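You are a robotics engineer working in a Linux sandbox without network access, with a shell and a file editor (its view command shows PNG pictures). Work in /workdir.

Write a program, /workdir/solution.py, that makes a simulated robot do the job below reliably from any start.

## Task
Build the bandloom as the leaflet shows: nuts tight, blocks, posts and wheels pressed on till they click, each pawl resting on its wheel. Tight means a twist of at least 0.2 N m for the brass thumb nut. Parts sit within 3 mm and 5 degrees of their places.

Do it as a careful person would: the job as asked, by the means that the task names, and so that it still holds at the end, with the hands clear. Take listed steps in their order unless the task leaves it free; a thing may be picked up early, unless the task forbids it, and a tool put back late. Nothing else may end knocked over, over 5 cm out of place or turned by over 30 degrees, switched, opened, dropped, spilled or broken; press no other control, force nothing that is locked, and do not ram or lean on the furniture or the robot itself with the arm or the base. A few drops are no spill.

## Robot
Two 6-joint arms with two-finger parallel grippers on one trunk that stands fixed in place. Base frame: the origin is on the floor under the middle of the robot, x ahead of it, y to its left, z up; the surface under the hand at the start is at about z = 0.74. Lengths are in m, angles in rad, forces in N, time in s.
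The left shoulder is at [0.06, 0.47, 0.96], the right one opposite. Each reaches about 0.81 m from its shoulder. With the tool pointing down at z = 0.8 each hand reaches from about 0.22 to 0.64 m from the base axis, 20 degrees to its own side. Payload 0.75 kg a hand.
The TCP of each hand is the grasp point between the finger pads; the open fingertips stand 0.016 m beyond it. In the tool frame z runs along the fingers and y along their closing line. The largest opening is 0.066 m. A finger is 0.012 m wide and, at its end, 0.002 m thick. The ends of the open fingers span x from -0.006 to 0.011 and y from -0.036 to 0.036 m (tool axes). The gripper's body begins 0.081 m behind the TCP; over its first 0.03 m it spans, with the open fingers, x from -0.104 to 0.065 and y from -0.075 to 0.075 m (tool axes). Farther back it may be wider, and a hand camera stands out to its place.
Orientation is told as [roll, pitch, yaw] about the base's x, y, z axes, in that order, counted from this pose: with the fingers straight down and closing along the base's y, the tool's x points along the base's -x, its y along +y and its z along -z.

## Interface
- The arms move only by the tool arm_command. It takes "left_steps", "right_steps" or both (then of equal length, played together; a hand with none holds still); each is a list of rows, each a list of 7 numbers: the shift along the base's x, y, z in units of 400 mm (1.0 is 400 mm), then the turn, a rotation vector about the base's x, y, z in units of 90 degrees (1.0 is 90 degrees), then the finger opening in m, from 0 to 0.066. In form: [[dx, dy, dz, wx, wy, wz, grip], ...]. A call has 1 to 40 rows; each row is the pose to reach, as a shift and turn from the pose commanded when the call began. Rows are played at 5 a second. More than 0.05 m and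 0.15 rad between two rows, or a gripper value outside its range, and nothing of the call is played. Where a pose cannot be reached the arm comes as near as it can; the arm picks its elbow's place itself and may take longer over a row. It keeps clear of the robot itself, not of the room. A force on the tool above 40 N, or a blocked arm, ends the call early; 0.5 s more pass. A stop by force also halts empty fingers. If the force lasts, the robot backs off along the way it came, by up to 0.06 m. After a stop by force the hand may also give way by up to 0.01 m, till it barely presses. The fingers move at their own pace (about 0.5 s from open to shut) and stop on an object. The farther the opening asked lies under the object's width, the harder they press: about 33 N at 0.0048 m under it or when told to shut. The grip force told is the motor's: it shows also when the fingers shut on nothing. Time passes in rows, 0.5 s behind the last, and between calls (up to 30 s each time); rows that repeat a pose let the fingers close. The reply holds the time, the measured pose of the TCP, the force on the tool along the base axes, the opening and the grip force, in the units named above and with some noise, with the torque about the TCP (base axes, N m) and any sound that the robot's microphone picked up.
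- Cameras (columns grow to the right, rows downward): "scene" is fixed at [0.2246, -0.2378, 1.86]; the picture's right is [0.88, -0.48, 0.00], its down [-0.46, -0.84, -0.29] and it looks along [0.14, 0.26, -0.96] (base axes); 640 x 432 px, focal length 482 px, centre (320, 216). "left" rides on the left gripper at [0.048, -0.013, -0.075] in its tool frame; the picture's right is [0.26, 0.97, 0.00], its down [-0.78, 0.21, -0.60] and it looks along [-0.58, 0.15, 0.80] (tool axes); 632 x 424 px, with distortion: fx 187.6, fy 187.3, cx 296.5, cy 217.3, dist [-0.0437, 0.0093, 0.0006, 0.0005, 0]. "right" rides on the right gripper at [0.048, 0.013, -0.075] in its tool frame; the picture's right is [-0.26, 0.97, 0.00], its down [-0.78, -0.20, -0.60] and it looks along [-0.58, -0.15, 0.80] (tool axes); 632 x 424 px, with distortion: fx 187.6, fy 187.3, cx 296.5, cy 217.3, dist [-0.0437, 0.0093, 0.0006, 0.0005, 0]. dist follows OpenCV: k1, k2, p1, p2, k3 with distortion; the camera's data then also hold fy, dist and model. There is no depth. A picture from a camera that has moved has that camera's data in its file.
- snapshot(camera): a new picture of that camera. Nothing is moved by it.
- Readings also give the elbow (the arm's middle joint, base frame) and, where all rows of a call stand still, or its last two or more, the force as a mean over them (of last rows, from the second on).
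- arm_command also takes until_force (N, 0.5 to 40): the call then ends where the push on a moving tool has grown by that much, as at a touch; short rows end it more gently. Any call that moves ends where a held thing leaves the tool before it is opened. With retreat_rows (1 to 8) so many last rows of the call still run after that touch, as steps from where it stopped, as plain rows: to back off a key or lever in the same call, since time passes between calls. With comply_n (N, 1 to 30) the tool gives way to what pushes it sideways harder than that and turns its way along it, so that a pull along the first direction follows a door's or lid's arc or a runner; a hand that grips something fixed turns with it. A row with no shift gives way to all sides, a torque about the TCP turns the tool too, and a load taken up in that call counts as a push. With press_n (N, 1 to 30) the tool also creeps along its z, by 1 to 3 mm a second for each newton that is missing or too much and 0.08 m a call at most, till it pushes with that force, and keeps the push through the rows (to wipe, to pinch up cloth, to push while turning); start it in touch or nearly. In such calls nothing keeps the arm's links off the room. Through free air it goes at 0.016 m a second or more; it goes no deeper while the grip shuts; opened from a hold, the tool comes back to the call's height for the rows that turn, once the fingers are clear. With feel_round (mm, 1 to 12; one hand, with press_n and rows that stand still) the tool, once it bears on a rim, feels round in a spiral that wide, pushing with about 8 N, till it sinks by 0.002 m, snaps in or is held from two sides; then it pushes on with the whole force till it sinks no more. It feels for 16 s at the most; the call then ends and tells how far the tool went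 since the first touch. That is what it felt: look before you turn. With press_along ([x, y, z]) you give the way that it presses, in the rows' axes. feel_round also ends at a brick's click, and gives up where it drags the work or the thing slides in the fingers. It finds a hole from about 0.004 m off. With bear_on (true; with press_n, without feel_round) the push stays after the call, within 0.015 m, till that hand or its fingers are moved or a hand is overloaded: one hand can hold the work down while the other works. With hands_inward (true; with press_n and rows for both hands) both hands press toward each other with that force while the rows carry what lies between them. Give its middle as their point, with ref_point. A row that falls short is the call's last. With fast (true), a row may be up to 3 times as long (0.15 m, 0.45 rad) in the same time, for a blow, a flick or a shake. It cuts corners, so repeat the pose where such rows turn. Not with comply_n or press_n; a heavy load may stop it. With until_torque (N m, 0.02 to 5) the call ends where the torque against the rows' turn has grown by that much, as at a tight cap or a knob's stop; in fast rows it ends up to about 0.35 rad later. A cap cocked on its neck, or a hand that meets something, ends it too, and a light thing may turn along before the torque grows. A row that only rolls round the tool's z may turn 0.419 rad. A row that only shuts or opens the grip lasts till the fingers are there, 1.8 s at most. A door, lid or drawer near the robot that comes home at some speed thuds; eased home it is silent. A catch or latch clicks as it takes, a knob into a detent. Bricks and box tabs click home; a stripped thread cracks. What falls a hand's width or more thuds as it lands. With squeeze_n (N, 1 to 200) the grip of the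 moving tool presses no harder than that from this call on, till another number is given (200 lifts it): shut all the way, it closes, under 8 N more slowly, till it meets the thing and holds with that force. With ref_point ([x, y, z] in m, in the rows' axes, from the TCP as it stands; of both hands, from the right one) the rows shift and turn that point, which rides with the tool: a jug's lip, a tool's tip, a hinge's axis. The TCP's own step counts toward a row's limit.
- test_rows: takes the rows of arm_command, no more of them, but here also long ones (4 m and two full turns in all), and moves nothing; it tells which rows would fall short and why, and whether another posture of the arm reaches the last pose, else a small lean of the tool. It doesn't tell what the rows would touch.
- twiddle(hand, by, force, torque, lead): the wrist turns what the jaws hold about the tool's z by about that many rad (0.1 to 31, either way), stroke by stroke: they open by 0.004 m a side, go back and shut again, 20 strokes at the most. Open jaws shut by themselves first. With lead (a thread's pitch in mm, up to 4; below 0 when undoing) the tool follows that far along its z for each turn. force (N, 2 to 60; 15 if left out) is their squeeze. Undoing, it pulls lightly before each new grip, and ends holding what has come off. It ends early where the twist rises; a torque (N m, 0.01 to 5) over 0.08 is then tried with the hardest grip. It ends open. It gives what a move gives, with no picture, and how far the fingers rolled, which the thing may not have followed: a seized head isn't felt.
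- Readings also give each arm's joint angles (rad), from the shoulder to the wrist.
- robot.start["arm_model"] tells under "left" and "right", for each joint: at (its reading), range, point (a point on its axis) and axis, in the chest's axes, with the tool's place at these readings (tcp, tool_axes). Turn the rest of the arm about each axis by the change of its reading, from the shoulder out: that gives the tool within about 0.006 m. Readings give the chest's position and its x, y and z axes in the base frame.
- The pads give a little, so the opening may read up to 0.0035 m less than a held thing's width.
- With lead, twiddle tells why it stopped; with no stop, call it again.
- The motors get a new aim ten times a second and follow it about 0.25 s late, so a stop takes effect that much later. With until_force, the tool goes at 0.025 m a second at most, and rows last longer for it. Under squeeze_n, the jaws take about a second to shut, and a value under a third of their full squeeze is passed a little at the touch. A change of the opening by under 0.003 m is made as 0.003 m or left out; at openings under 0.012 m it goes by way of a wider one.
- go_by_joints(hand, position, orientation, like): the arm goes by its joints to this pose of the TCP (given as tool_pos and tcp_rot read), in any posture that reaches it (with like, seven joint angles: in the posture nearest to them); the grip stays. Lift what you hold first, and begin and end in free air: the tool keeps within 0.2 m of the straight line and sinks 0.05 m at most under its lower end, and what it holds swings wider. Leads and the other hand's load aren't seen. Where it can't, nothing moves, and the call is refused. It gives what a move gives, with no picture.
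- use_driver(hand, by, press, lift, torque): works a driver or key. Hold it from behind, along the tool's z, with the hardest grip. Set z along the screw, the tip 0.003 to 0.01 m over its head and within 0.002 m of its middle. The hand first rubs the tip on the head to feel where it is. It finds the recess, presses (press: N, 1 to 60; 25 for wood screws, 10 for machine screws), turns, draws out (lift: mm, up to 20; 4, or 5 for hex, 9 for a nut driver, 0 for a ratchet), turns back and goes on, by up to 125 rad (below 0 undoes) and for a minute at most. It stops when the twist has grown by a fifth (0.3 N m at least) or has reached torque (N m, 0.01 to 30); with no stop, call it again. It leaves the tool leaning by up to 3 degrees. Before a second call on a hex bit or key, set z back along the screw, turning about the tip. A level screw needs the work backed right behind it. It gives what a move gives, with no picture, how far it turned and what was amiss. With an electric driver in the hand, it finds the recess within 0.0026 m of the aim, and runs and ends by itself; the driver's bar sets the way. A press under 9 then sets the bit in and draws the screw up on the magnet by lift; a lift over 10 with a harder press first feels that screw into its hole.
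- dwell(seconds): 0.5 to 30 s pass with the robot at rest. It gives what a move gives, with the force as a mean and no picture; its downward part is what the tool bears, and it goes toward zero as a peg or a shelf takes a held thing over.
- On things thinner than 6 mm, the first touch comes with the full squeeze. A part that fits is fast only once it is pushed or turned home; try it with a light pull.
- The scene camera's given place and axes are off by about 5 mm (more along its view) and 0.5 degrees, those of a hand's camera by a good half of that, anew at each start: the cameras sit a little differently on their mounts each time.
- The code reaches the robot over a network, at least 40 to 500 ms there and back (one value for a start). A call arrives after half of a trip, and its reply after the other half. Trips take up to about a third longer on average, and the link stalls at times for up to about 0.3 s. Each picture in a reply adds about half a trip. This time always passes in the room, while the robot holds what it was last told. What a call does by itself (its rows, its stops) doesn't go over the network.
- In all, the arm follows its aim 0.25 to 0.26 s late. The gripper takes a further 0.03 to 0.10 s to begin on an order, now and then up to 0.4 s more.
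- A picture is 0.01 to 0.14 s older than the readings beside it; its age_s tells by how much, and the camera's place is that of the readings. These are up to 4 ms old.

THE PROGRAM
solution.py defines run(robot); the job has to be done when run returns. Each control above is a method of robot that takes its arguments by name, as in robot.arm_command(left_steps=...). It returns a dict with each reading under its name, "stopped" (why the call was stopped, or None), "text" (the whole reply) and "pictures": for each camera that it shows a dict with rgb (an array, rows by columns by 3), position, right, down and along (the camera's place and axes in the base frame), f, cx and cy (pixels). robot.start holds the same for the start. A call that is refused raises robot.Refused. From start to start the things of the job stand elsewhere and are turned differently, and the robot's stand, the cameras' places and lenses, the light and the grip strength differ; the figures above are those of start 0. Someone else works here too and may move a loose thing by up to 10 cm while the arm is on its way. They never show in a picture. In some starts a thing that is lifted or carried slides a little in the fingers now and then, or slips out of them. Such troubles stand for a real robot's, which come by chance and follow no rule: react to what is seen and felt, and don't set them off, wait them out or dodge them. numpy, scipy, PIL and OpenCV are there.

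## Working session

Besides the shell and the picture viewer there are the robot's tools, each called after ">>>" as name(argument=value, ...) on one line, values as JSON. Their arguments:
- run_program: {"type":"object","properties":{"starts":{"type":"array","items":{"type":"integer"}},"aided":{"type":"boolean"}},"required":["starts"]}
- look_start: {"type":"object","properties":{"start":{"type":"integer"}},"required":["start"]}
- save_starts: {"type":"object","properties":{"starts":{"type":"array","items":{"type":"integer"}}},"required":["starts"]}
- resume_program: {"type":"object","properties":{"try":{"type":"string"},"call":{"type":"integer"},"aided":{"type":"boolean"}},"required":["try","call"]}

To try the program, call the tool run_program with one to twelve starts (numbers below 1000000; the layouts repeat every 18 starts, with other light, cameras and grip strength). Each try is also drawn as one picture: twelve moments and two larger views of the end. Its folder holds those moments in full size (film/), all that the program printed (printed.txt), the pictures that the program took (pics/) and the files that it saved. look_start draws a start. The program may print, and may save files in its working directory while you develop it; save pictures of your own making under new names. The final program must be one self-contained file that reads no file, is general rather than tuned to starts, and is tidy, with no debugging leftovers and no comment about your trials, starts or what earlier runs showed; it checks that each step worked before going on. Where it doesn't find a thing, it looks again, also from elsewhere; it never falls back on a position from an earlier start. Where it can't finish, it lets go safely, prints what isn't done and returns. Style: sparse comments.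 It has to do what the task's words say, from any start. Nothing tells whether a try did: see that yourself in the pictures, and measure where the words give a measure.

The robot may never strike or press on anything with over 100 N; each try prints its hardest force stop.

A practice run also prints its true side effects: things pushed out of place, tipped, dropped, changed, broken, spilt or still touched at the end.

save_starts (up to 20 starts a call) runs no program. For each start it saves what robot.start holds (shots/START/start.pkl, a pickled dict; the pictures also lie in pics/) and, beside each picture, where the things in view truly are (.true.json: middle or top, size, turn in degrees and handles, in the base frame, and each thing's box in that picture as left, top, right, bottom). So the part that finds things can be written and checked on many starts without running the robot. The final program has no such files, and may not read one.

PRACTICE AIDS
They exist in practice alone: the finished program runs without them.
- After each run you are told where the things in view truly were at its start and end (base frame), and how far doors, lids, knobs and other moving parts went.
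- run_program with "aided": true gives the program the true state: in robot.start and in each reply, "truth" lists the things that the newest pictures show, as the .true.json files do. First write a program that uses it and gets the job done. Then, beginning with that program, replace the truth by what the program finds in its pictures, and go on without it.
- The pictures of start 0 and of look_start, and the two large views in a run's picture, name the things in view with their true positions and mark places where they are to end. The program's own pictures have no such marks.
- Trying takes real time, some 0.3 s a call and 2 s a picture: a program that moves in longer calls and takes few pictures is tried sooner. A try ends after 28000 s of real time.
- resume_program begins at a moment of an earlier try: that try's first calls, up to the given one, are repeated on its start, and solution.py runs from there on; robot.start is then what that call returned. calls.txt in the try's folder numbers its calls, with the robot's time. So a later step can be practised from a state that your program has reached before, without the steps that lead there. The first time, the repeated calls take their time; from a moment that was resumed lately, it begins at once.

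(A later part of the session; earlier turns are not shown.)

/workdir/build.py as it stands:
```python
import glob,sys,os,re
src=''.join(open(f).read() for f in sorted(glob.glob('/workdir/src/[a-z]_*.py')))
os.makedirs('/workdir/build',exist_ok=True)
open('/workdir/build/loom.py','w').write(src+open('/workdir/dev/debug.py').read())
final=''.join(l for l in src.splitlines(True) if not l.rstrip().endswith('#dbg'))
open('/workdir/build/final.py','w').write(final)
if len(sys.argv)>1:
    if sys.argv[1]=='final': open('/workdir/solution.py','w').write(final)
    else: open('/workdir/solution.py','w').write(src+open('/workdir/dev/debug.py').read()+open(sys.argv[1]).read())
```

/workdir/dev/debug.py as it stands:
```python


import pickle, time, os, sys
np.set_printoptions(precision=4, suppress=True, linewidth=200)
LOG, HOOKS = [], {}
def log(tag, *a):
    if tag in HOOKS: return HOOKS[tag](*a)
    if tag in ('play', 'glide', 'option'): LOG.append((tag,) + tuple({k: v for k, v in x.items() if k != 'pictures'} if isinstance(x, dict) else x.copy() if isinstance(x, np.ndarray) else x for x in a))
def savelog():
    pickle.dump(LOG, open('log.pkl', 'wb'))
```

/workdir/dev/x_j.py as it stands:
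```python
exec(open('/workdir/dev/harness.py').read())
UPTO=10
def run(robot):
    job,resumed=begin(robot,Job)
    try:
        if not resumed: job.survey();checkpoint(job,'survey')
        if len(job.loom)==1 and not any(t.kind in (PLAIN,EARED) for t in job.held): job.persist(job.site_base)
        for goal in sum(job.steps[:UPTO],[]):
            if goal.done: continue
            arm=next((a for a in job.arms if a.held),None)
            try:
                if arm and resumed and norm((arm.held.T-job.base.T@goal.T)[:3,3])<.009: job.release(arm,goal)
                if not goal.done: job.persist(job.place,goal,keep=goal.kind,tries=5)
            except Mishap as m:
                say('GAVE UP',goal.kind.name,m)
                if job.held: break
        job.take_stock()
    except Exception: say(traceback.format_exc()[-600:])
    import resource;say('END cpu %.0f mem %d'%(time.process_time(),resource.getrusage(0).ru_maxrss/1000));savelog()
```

View /tmp/a.png

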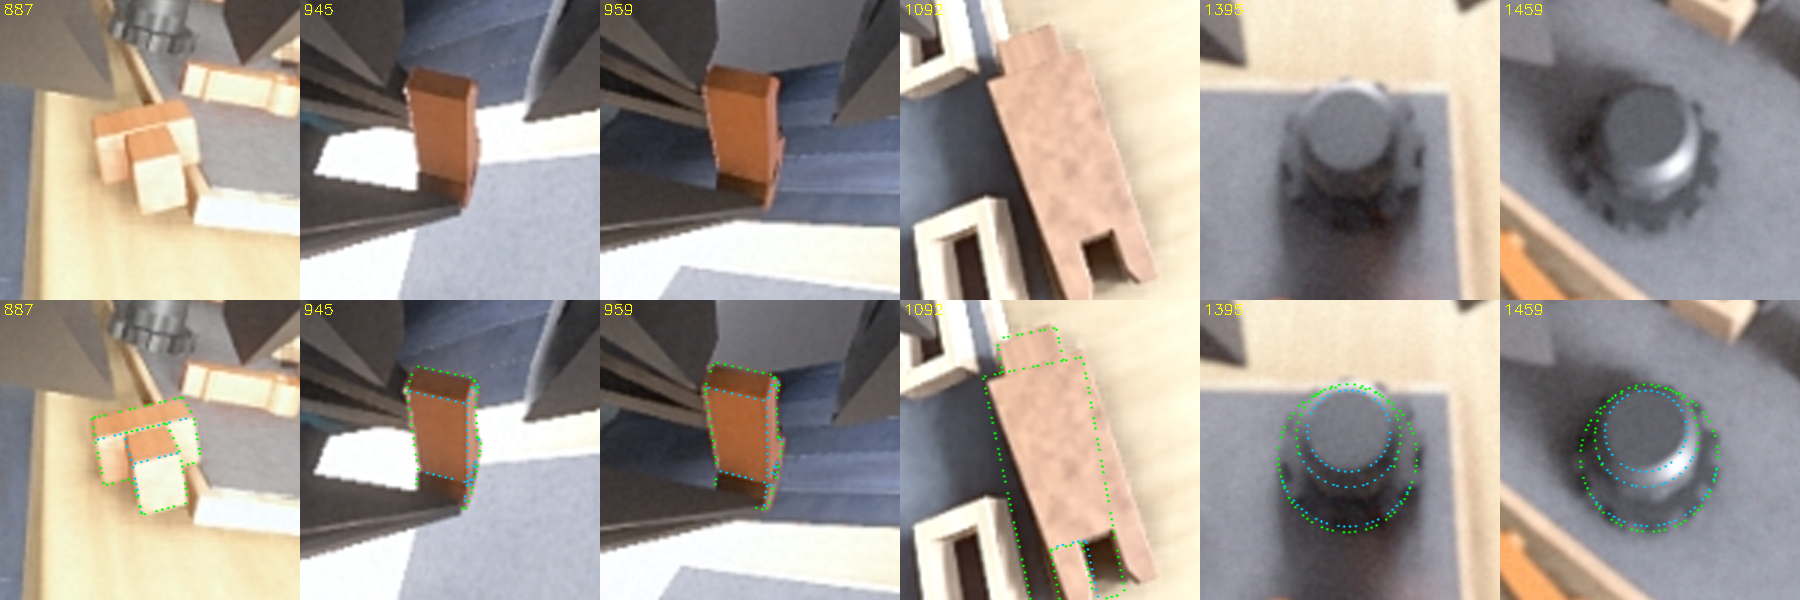

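```bash
cd /workdir && wc -l src/*.py dev/harness.py dev/x_j.py dev/debug.py build.py && cat src/a_geom.py src/b_parts.py
```

```text
   280 src/a_geom.py
   191 src/b_parts.py
   246 src/c_see.py
   230 src/d_arm.py
   103 src/e_calibrate.py
   269 src/f_find.py
   100 src/g_room.py
   197 src/h_plan.py
   263 src/i_eyes.py
   121 src/j_hands.py
   257 src/k_build.py
    27 src/l_run.py
    83 dev/harness.py
    19 dev/x_j.py
    10 dev/debug.py
     9 build.py
  2405 total
"""Builds the bandloom: the left arm assembles, the right arm feeds parts and steadies the work.

Parts are found by fitting their edge models to the pictures. Lengths are in metres, shapes are given in millimetres.
"""
import copy
import functools
import itertools
import re

import cv2
import numpy as np
from scipy.linalg import block_diag
from scipy.optimize import linprog
from scipy.spatial import ConvexHull
from scipy.spatial.transform import Rotation

MM = 1e-3
PI = np.pi
EX, EY, EZ = np.eye(3)


# ---------------------------------------------------------------- rigid motions

def unit(v):
    v = np.asarray(v, float)
    return v / np.maximum(np.linalg.norm(v, axis=-1, keepdims=True), 1e-12)


def norm(v):
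    return float(np.linalg.norm(v))


def expm(w):
    w = np.array(w, float)
    if w.ndim == 1:
        return cv2.Rodrigues(w)[0]
    return Rotation.from_rotvec(w.reshape(-1, 3)).as_matrix().reshape(w.shape + (3,))


def logm(R):
    return Rotation.from_matrix(R).as_rotvec()


def pose(R=np.eye(3), p=np.zeros(3)):
    """One pose, or a stack of them; the helpers below take stacks too."""
    p = np.asarray(p)
    T = np.zeros(max(R.shape[:-2], p.shape[:-1], key=len) + (4, 4))
    T[..., :3, :3], T[..., :3, 3], T[..., 3, 3] = R, p, 1
    return T


def shift(x=0.0, y=0.0, z=0.0):
    return pose(p=(x, y, z))


def at_mm(x=0.0, y=0.0, z=0.0):
    return shift(x * MM, y * MM, z * MM)


def turn(axis, angle):
    return pose(expm(np.multiply.outer(angle, axis)))


def inv(T):
    R = np.swapaxes(T[..., :3, :3], -1, -2)
    return pose(R, -(R @ T[..., :3, 3:])[..., 0])


def apply(T, P):
    P = np.asarray(P)
    return P @ np.swapaxes(T[..., :3, :3], -1, -2) + (T[..., :3, 3] if P.ndim == 1 else T[..., None, :3, 3])


def moved(T, d):
    return pose(T[..., :3, :3], T[..., :3, 3] + d)


def nudged(T, x):
    """T shifted by x[:3] and turned by x[3:] about its own origin, both in world axes."""
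    return pose(expm(x[..., 3:]) @ T[..., :3, :3], T[..., :3, 3] + x[..., :3])


def diff(A, B):
    """The x for which nudged(B, x) is A."""
    return np.concatenate([A[..., :3, 3] - B[..., :3, 3], logm(A[..., :3, :3] @ np.swapaxes(B[..., :3, :3], -1, -2))], -1)


def between(A, B, s):
    return nudged(A, np.multiply.outer(s, diff(B, A)))


def grid(*axes):
    return np.stack(np.meshgrid(*axes, indexing='ij'), -1).reshape(-1, len(axes))


def best_of(scores):
    return np.unravel_index(np.argmax(scores), np.shape(scores))


def wrap(a):
    return (a + PI) % (2 * PI) - PI


def heading(v):
    return float(np.arctan2(v[1], v[0]))


def angle(a, b):
    return np.arccos(np.clip((unit(a) * unit(b)).sum(-1), -1, 1))


def swing(a, b):
    """The least rotation that takes the direction a to b."""
    axis = np.cross(a, b)
    return expm(unit(axis if norm(axis) > 1e-9 else np.cross(a, (0.6, 0.64, 0.48))) * angle(a, b))


# ---------------------------------------------------------------- shapes

UPRIGHT = turn(EX, PI / 2)


class Shape:
    """Convex pieces for sight lines and collisions, and sampled edges for matching pictures."""

    def __init__(self, step=2.0):
        self.step = step
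        self.hulls, self.rows, self.lines, self.skins = [], [], 0, {}

    def count(self, length):
        return max(1, int(round(length / self.step)))

    def edge(self, a, b, n1, n2, smooth=False, line=None):
        n = self.count(norm(b - a) / MM)
        self.lines += line is None
        P = a + (np.arange(n)[:, None] + 0.5) / n * (b - a)
        rest = np.r_[unit(b - a), n1, n2, smooth, self.lines, norm(b - a) / n]
        self.rows.append(np.c_[P, np.tile(rest, (n, 1))])

    def prism(self, outline, z0, z1, at=np.eye(4), solid=True, hole=False):
        """A counter-clockwise outline drawn out from z0 to z1."""
        Q = np.array(outline, float)
        lo, hi = (apply(at, np.c_[Q, np.full(len(Q), z)] * MM) for z in (z0, z1))
        up = at[:3, 2]
        N = np.cross(unit(np.roll(lo, -1, 0) - lo), up) * (-1 if hole else 1)
        for P, cap in ((lo, -up), (hi, up)):
            for i in range(len(Q)):
                self.edge(P[i], P[(i + 1) % len(Q)], N[i], cap, line=None if N[i] @ N[i - 1] < 0.9 or i == 0 else 0)
        for i in range(len(Q)):
            self.edge(lo[i], hi[i], N[i - 1], N[i], smooth=N[i] @ N[i - 1] > 0.9)
        if solid and not hole:
            for piece in convex_pieces(Q):
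                self.hulls.append(np.r_[lo[piece], hi[piece]])
        return self

    def box(self, x0, x1, y0, y1, z0, z1, at=np.eye(4), **how):
        return self.prism([(x0, y0), (x1, y0), (x1, y1), (x0, y1)], z0, z1, at, **how)

    def lathe(self, profile, at=np.eye(4), solid=True):
        """A profile of (radius, height) pairs, from the bottom up, turned round z."""
        Q = np.array(profile, float)
        n = int(np.clip(8 * round(Q[:, 0].max() / 2.5), 16, 40))
        D = unit(np.diff(np.r_[[[0, Q[0, 1]]], Q, [[0, Q[-1, 1]]]], axis=0))

        def ring(r, z, a, origin=1.0):
            return np.c_[r * np.cos(a), r * np.sin(a), np.full(len(a), z)] @ at[:3, :3].T + at[:3, 3] * origin

        a = np.arange(n + 1) * 2 * PI / n
        N = [ring(d[1], -d[0], a + PI / n, 0.0) for d in D]
        rings = [ring(r * MM * (1 + 3.3 / n ** 2), z * MM, a) for r, z in Q]
        for k, P in enumerate(rings):
            for i in range(n):
                self.edge(P[i], P[i + 1], N[k][i], N[k + 1][i], line=0 if i else None)
            if k and Q[k, 1] > Q[k - 1, 1] + 0.01:
                for i in range(n):
                    self.edge(rings[k - 1][i + 1], P[i + 1], N[k][i], N[k][i + 1], smooth=True)
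                if solid:
                    self.hulls.append(np.r_[rings[k - 1][:n:n // 8], P[:n:n // 8]] if n < 24 else
                                      np.concatenate([ring(r * MM, z * MM, np.arange(12) * PI / 6) for r, z in Q[k - 1:k + 1]]))
        return self

    def circle(self, r, z, at=np.eye(4), facing=1):
        """The mouth of a hole."""
        a = np.arange(13) * PI / 6
        P = apply(at, np.c_[r * 1.023 * np.cos(a), r * 1.023 * np.sin(a), np.full(13, z)] * MM)
        for i in range(12):
            self.edge(P[i], P[i + 1], at[:3, 2] * facing, at[:3, 2] * facing, line=0 if i else None)
        return self

    def solid(self, points, at=np.eye(4)):
        self.hulls.append(apply(at, np.array(points, float) * MM))
        return self

    def block(self, xs, ys, zs, at=np.eye(4)):
        """A box that takes up room but has no edges to match."""
        return self.solid(grid(xs, ys, zs), at)

    def done(self):
        E = np.concatenate(self.rows) if self.rows else np.zeros((0, 15))
        self.P, self.T, self.N1, self.N2 = (E[:, i:i + 3] for i in (0, 3, 6, 9))
        self.smooth, self.line, self.length = E[:, 12] > 0, E[:, 13].astype(int), E[:, 14]
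        planes = [ConvexHull(h).equations for h in self.hulls]
        planes = [p[np.unique(p.round(5), axis=0, return_index=True)[1]] for p in planes]
        self.planes = np.concatenate(planes).astype(np.float32)
        self.first = np.cumsum([0] + [len(p) for p in planes[:-1]])
        self.corners = np.concatenate(self.hulls)
        self.corners = self.corners[ConvexHull(self.corners).vertices]
        self.lo, self.hi = self.corners.min(0), self.corners.max(0)
        self.middle = (self.lo + self.hi) / 2
        self.exposed = self.distance(self.P + (self.N1 + self.N2) * 3e-4) > -1e-4 if len(self.hulls) > 1 else np.ones(len(E), bool)
        self.radius = np.linalg.norm(self.corners - self.middle, axis=1).max()
        return self

    def skin(self, spacing):
        """Points all over the surface."""
        if spacing not in self.skins:
            corners, points = np.concatenate(self.hulls), []
            for h in self.hulls:
                for a, b, c in h[ConvexHull(h).simplices]:
                    n = int(1.5 * max(norm(a - b), norm(b - c), norm(a - c)) / spacing) + 1
                    i, j = np.triu_indices(n + 1)
                    points.append(a + np.outer(i, b - a) / n + np.outer(n - j, c - a) / n)
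            P = np.concatenate([corners] + points)
            P = P[self.distance(P) > -1e-4]
            P = P[np.unique(np.floor(P / spacing + 0.37), axis=0, return_index=True)[1]]
            self.skins[spacing] = np.unique(np.r_[self.corners, P], axis=0)
        return self.skins[spacing]

    def distance(self, P):
        """A lower bound of each point's distance to the shape, negative inside."""
        d = self.planes[:, :3] @ P.T.astype(np.float32) + self.planes[:, 3:]
        return np.maximum.reduceat(d, self.first, axis=0).min(0)

    def hides(self, P, eye, grow=-0.00025):
        """Which of the sight lines from the eye to P pass through the shape."""
        out = np.zeros(len(P), bool)
        ray = P - eye
        with np.errstate(divide='ignore', invalid='ignore'):
            u, v = (self.lo - abs(grow) - eye) / ray, (self.hi + abs(grow) - eye) / ray
            near = np.flatnonzero(np.fmax(np.minimum(u, v).max(1), 0) < np.fmin(np.maximum(u, v).min(1), 1))
            if len(near):
                a = (self.planes[:, :3] @ eye + self.planes[:, 3] - grow).astype(np.float32)[:, None]
                b = self.planes[:, :3] @ ray[near].T.astype(np.float32) + np.float32(1e-12)
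                t = -a / b
                enter = np.maximum.reduceat(np.where(b < 0, t, 0), self.first, axis=0)
                leave = np.minimum.reduceat(np.where(b > 0, t, 1), self.first, axis=0)
                out[near] = (np.maximum(enter, 0) < np.minimum(leave, 1)).any(0)
        return out


def convex_pieces(Q):
    """Index lists of convex polygons that tile the counter-clockwise outline Q."""
    def bend(a, b, c):
        return (b[0] - a[0]) * (c[1] - b[1]) - (b[1] - a[1]) * (c[0] - b[0])

    def convex(ids):
        return all(bend(Q[ids[i - 2]], Q[ids[i - 1]], Q[ids[i]]) > -1e-9 for i in range(len(ids)))

    left, pieces = list(range(len(Q))), []
    while not convex(left):
        ears = []
        for i in range(len(left)):
            a, b, c = ids = left[i - 1], left[i], left[(i + 1) % len(left)]
            if bend(Q[a], Q[b], Q[c]) > 1e-9 and not any(
                    min(bend(Q[a], Q[b], Q[j]), bend(Q[b], Q[c], Q[j]), bend(Q[c], Q[a], Q[j])) > -1e-9
                    for j in left if j not in ids):
                ears.append((norm(Q[a] - Q[c]), list(ids)))
        pieces.append(min(ears)[1])
        left.remove(pieces[-1][1])
    pieces.append(left)
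    merged = True
    while merged:
        merged = False
        for a, b in itertools.combinations(pieces, 2):
            both = sorted(set(a + b))
            if len(both) == len(a) + len(b) - 2 and convex(both):
                pieces = [p for p in pieces if p is not a and p is not b] + [both]
                merged = True
                break
    return pieces


# ---------------------------------------------------------------- the kit

TABLE, MAT = 0.740, 0.749
MID = -20.8


def mirrored(half):
    return half + [(-x, z) for x, z in reversed(half)]


def pin(shape, r, z0, z1, at):
    return shape.lathe([(r, z0), (r, z1 - 1), (r - 1, z1)], at)


def plate_shape():
    return Shape(3).box(-152, 152, -115.5, 115.5, -13.3, 0).block((-145, 145), (-108, 108), (-14.8, -13))


def base_shape():
    s = plate_shape()
    for x, y, r, h in PINS:
        pin(s, r, 0, h, at_mm(x, y))
    return s


def side_shape(eared):
    rise = [(92.9, 74.8), (90.9, 88.7), (73.8, 88.7)] if eared else [(79.8, 74.8)]
    half = [(148, 0), (148, 62.8), (138, 74.8), (121.5, 74.8), (121.5, 44.9), (108.5, 44.9), (108.5, 74.8)] + rise + [
        (69.9, 49.8), (61.4, 49.8), (61.4, 39.9), (48.6, 39.9), (48.6, 49.8), (10.4, 49.8), (10.4, 36.9)]
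    s = Shape().prism(mirrored(half), -6.7, 6.7, UPRIGHT).box(-85, 85, 6.7, 57, 0, 9.6)
    for x, y in ((-70, 27), (70, 27), (0, 42)):
        s.circle(3.45, 9.6, at_mm(x, y))
    for x in (-82, 82) if eared else ():
        pin(s, 2.9, 6.7, 25, at_mm(x, 0, 79.5) @ UPRIGHT)
    return s


def pawl_shape():
    eye = [(8.6 * np.cos(a), 8.6 * np.sin(a)) for a in np.linspace(0.565, 2 * PI - 0.694, 16)]
    tooth, tip = [(30, -5.5), (31, -8.4), (34.3, -8.4), (35, -5.5)], [(41.7, -5.5), (41.7, -0.1), (29.4, 1.5)]
    s = Shape(1.5).prism(eye + tooth + tip, -6, 6, solid=False).circle(3.2, 6).circle(3.2, -6, facing=-1)
    for outline in (eye, tooth, [eye[0], eye[-1]] + tip):
        s.solid([(x, y, z) for x, y in outline for z in (-6, 6)])
    return s


def wheel_shape(toothed=False):
    s = Shape(1.5).lathe([(15.3, 8), (15.3, 25), (12, 28)]).circle(6.2, 0, facing=-1)
    if not toothed:
        return s.lathe([(22, 0), (22, 8)])
    teeth = np.array([(20.35, -2.77), (23.9, -1.93), (23.6, 2.31), (20.3, 3.0)]) @ np.swapaxes(ROUND[::2, :2, :2], 1, 2)
    for outline in [*teeth, teeth[:, ::3].reshape(-1, 2)]:
        s.solid([(x, y, z) for x, y in outline for z in (0, 8)])
    return s.prism(teeth.reshape(-1, 2), 0, 8, solid=False)


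def bored(profile):
    return Shape(1.5).lathe(profile).circle(3.4, profile[-1][1]).circle(3.4, profile[0][1], facing=-1)


def mat_shape():
    s = Shape(3).box(-173.3, 173.3, -431.6, 451.6, -9, -1.5).box(-170, 170, -427.8, 448, -1.5, 0)
    for x, y, a, b, h in SOCKETS:
        s.box(-a, a, -b, b, 0, h, at_mm(x, y), solid=False).box(5.7 - a, a - 5.7, 5.7 - b, b - 5.7, 0, h, at_mm(x, y), hole=True)
    return s


def holder_shape(xs, half_length, inner, outer, h):
    s = Shape(1.5)
    for x in xs:
        s.box(x - half_length, x + half_length, inner, outer, 0, h).box(x - half_length, x + half_length, -outer, -inner, 0, h)
    return s


PINS = ([(x, MID + y, 2.6, 8.3) for x in (-70, 70) for y in (-55, 55)] + [(0, MID + y, 2.8, 20.8) for y in (-40, 40)]
        + [(70, 95.6, 2.8, 46)])
SOCKETS = [(-72.5, -191.7 - 60 * i, 13, 13.6, 17.7) for i in range(4)] + [(x, -408, 16.8, 12.9, 12.8) for x in (58.9, 133.7)]
HALF_TURN = turn(EZ, np.array([0, PI]))
ROUND = turn(EZ, np.arange(24) * PI / 12)


class Kind:
    """A sort of part: its shape, the turns that leave it the same, how it can lie, and where it can be pinched.

    ups are its own directions that point up at rest, the first `stands` of them firmly.
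    A pinch is a point, the closing line and the width.
    """

    def __init__(self, name, shape, count=0, same=ROUND[:1], ups=(EZ,), stands=1, pinches=(), mass=0.01, centre=None):
        self.name, self.shape, self.count, self.same, self.mass = name, shape.done(), count, same, mass
        self.ups, self.stands = unit(ups), stands
        self.pinches = [(np.array(p) * MM, axis, w * MM) for p, axis, w in pinches]
        self.centre = self.shape.middle if centre is None else np.array(centre) * MM
        self.round = len(same) >= len(ROUND)

    def resting(self, up, yaw, xy, level):
        """Poses with the centre over xy and the lowest point on the level."""
        R = expm(np.multiply.outer(yaw, EZ)) @ swing(up, EZ)
        z = level - (self.shape.corners @ up).min() + self.centre @ up
        return pose(R, np.concatenate([xy, np.broadcast_to(z, np.shape(xy)[:-1])[..., None]], -1) - R @ self.centre)

    def nearest(self, T, other):
        """The same placing as T, turned by a symmetry so that it is most like the other pose."""
        options = T @ self.same
        T = options[np.argmax((options[:, :3, :3] * other[:3, :3]).sum((1, 2)))]
        return pose(swing(other[:3, 2], T[:3, 2]) @ other[:3, :3], T[:3, 3]) if self.round else T


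SIDE_PINCHES = ([((x, 0, z), EY, 13.4) for x, z in ((0, 26), (-26, 36), (26, 36))] + [((x, 44, 4.8), EZ, 9.6) for x in (-22, 22)]
                + [((x, 0, 24.9), EZ, 49.8) for x in (-26, 26)])
SIDE_UPS = [EZ, EY, (0, -0.78, -0.62)]
BASE = Kind('base', base_shape(), 1, mass=0.55, centre=(0, 0, -6.6))
PLAIN = Kind('plain side', side_shape(False), 1, ups=SIDE_UPS, pinches=SIDE_PINCHES, mass=0.2, centre=(0, 8, 25))
EARED = Kind('eared side', side_shape(True), 1, ups=SIDE_UPS, pinches=SIDE_PINCHES, mass=0.2, centre=(0, 8, 26))
BRACE = Kind('brace', Shape().prism(mirrored([(74.1, 0), (74.1, 9.8), (89.8, 9.8), (89.8, 0), (99, 0), (99, 21.9)]), -5.7, 5.7, UPRIGHT),
             2, HALF_TURN, [EZ, EY, -EZ], 2, mass=0.03,
             pinches=[((x, 0, 11), axis, w) for x in (-50, -24, 0, 24, 50) for axis, w in ((EY, 11.4), (EZ, 21.9))])
BEAM = Kind('beam', Shape().lathe([(5, -93.4), (6, -92.4), (6, -72.9), (13.2, -72.9), (14.2, -71.9), (14.2, 71.9), (13.2, 72.9), (6, 72.9),
                                   (6, 90), (8.9, 90), (8.9, 92.5), (5.9, 92.5), (5.9, 106.1), (4.9, 107.1)]),
            2, ROUND, [EX], 0, [((0, 0, z), EY, 28.4) for z in (-40, -18, 4, 26, 48)], 0.07, (0, 0, 4))
BLOCK = Kind('block', Shape(1.5).box(-13.7, 13.7, -6.7, 6.7, 0, 14.5).box(-5.9, 5.9, -6.8, 6.8, -17.3, 0),
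             4, HALF_TURN, [EY, -EZ, EZ, (0.91, 0, 0.41), EX], 2, centre=(0, 0, 1.8),
             pinches=[((0, 0, 7.2), EX, 27.4), ((0, 0, 7.2), EY, 13.4), ((0, 0, -9), EX, 11.8), ((0, 0, -9), EY, 13.6)])
POST = Kind('post', Shape(1.5).prism(mirrored([(15.9, 0), (11.9, 63.4), (4.9, 63.4), (4.9, 49.4)]), -7.9, 7.9, UPRIGHT)
            .box(-9.8, 9.8, -6.7, 6.7, -11.7, 0), 2, HALF_TURN, [EY, (1, 0, 0.063), EZ, -EZ], 2, mass=0.02, centre=(0, 0, 23),
            pinches=[((0, 0, z), axis, w) for z in (9, 24, 40, 55) for axis, w in ((EX, 31.8 - 0.126 * z), (EY, 15.8))])
PAWL = Kind('pawl', pawl_shape(), 2, ups=[EZ, -EZ, EY, (-0.2, -1, 0)], stands=2, centre=(11, -1, 0),
            pinches=[((19, -1.4, 0), unit((0.07, 1, 0)), 8.4), ((0, 0, 0), EY, 17.2), ((2, 0, 0), EZ, 12), ((26, -1.8, 0), EZ, 12)])
WHEEL = Kind('wheel', wheel_shape(), 2, ROUND, [EZ, -EZ, (0.94, 0, -0.33)], 2, mass=0.03, centre=(0, 0, 11),
             pinches=[((0, 0, 18), EY, 30.8), ((0, 0, 4), EY, 46), ((4, 0, 14), EZ, 28)])
NUT = Kind('nut', bored([(7.7, -7), (7.7, -2.4), (13, -2.4), (13, 7)]), 2, ROUND, [EZ, -EZ, EX], 2, mass=0.04, centre=(0, 0, 1),
           pinches=[((0, 0, 2.3), EY, 25), ((3, 0, 0), EZ, 14)])
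BOBBIN = Kind('bobbin', bored([(16, -27.5), (16, -22.3), (13.7, -22.3), (13.7, 22.3), (16, 22.3), (16, 27.5)]),
              1, np.r_[ROUND, turn(EX, PI) @ ROUND], [EZ, EX], mass=0.02,
              pinches=[((0, 0, 0), EY, 27.4), ((0, 0, 10), EY, 27.4), ((0, 0, 24), EY, 32), ((2, 0, 0), EZ, 55)])
HEDDLE = Kind('heddle', Shape().box(-100, 100, -3.6, 3.6, 0, 15.9).box(-60.7, 60.7, -3.6, 3.6, -66.2, -54.7)
              .block((-57, 57), (-2, 2), (-54.7, 0)), 1, HALF_TURN, [EY], 0, mass=0.04, centre=(0, 0, -18),
              pinches=[((x, 0, 8), EY, 7.2) for x in (-28, 0, 28)] + [((x, 0, 8), EZ, 15.9) for x in (-72, 72)])
KINDS = [BASE, PLAIN, EARED, HEDDLE, BEAM, BRACE, POST, WHEEL, BOBBIN, BLOCK, NUT, PAWL]

TOOTHED, PHASES = Kind('wheel', wheel_shape(True)), turn(EZ, np.arange(8) * PI / 48)
SHEET = Kind('mat', mat_shape())
LEAFLET = Kind('leaflet', Shape(4).box(-150.5, 150.5, -205.5, 205.5, -3, 0), ups=[(0.866, 0, 0.5)])
PLATE = Kind('plate', plate_shape())
CRADLE, STAND = Kind('cradle', holder_shape((-50, 50), 5, 15, 21, 22)), Kind('stand', holder_shape((-45, 45), 5, 4.5, 12, 20))
FITTINGS = ([(Kind('socket', holder_shape((0,), a, b - 5.7, b, h).block((-a, 5.7 - a), (-b, b), (0, h)).block((a - 5.7, a), (-b, b), (0, h))),
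              at_mm(x, y)) for x, y, a, b, h in SOCKETS] + [(CRADLE, at_mm(71, y)) for y in (-193.7, -255.7)] + [(STAND, at_mm(60.7, 205.7))])
HOLDERS = {BLOCK: [at_mm(x, y, h) @ turn(EZ, PI / 2) for x, y, _, _, h in SOCKETS[:4]], POST: [at_mm(x, y, h) for x, y, _, _, h in SOCKETS[4:]],
           BEAM: [T @ at_mm(z=21.3) @ turn(EY, -PI / 2) for kind, T in FITTINGS if kind is CRADLE], HEDDLE: [FITTINGS[-1][1] @ at_mm(z=69)]}
# For each kind: the colour map that shows it, that map's weight, and the merit from which a find is beyond doubt.
LOOKS = {PLAIN: (2, 0.15, 0.65), EARED: (2, 0.15, 0.65), HEDDLE: (2, 0, 0.5), BEAM: (2, 0, 0.65), BRACE: (2, 0.4, 0.95), POST: (2, 0.4, 0.88),
         BLOCK: (2, 0.4, 0.92), PAWL: (2, 0.4, 0.92), NUT: (2, -0.4, 0.85), BOBBIN: (2, -0.4, 0.72), WHEEL: (3, 0.15, 0.63)}


# ---------------------------------------------------------------- the hand

def finger_shape(sign):
    """One finger in the tool's frame, with its pad at y = 0; its edges are the lines on its inner face."""
    def arc(x, y, z, r, a):
        return np.c_[x + r * np.cos(a), y - 0.1 * r * np.sin(a), z + r * np.sin(a)].tolist()

    rim = [(18.7, 5.8, -37.1), (9.1, -0.3, 15.5), (-1.2, -0.1, 16.1), (-24, 6.1, -49.5)]
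    window = [(17, 7.5, -55.4), (-16.7, 6.85, -55.6), (2.5, 1.7, -1.8), (10.4, 6.2, -43.1), (16.7, 7, -49.7)]
    back = [(8.6, 1.7, 16.5), (19.5, 25, -37.5)]
    bulge = arc(19.2, 7.2, -50, 8.3, np.linspace(-1, 0.9, 8))
    holes = [arc(x, 7.6 + 0.02 * x, -61.9, 1.1, np.arange(9) * PI / 4) for x in (-11.1, 0.5, 12.3)]
    s = Shape(1.5)
    for line in [rim, window, back, bulge] + holes:
        P = np.array(line) * (1, sign, 1) * MM
        for a, b in zip(P, P[1:]):
            s.edge(a, b, -sign * EY, -sign * EY)
    root = [rim[0], back[1], (-26, 7, -57), (-26, 27, -57)] + bulge + [(x + 0.4, 27, z) for x, _, z in bulge]
    for points in (rim + back + [(-1.2, 1.7, 16.1), (-24, 27, -49.5)], root, grid((-18, 19.3), (7.9, 28), (-56, -74))):
        s.solid(np.array(points) * (1, sign, 1))
    return s.done()


FINGERS = [finger_shape(1), finger_shape(-1)]
PALM = (Shape().block((-25, 28), (-75, 75), (-100, -70)).block((28, 67), (-25, 25), (-100, -70))
        .block((-118, -25), (-24, 24), (-142, -88)).block((-30, 30), (-32, 32), (-225, -100)).done())
RAIL = Shape().block((-25, 13), (-75, 75), (-100, -73)).done()
FOREARM = Shape().block((-36, 36), (-40, 40), (-30, 320)).done()
UPPER_ARM = Shape().block((-40, 90), (-55, 55), (0, 335)).done()
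LIMBS = {shape: Kind('limb', shape) for shape in FINGERS + [RAIL]}
WIDEST = 0.066


def hand_solids(T, gap):
    return [(PALM, T), (FINGERS[0], T @ shift(y=gap / 2)), (FINGERS[1], T @ shift(y=-gap / 2))]
```

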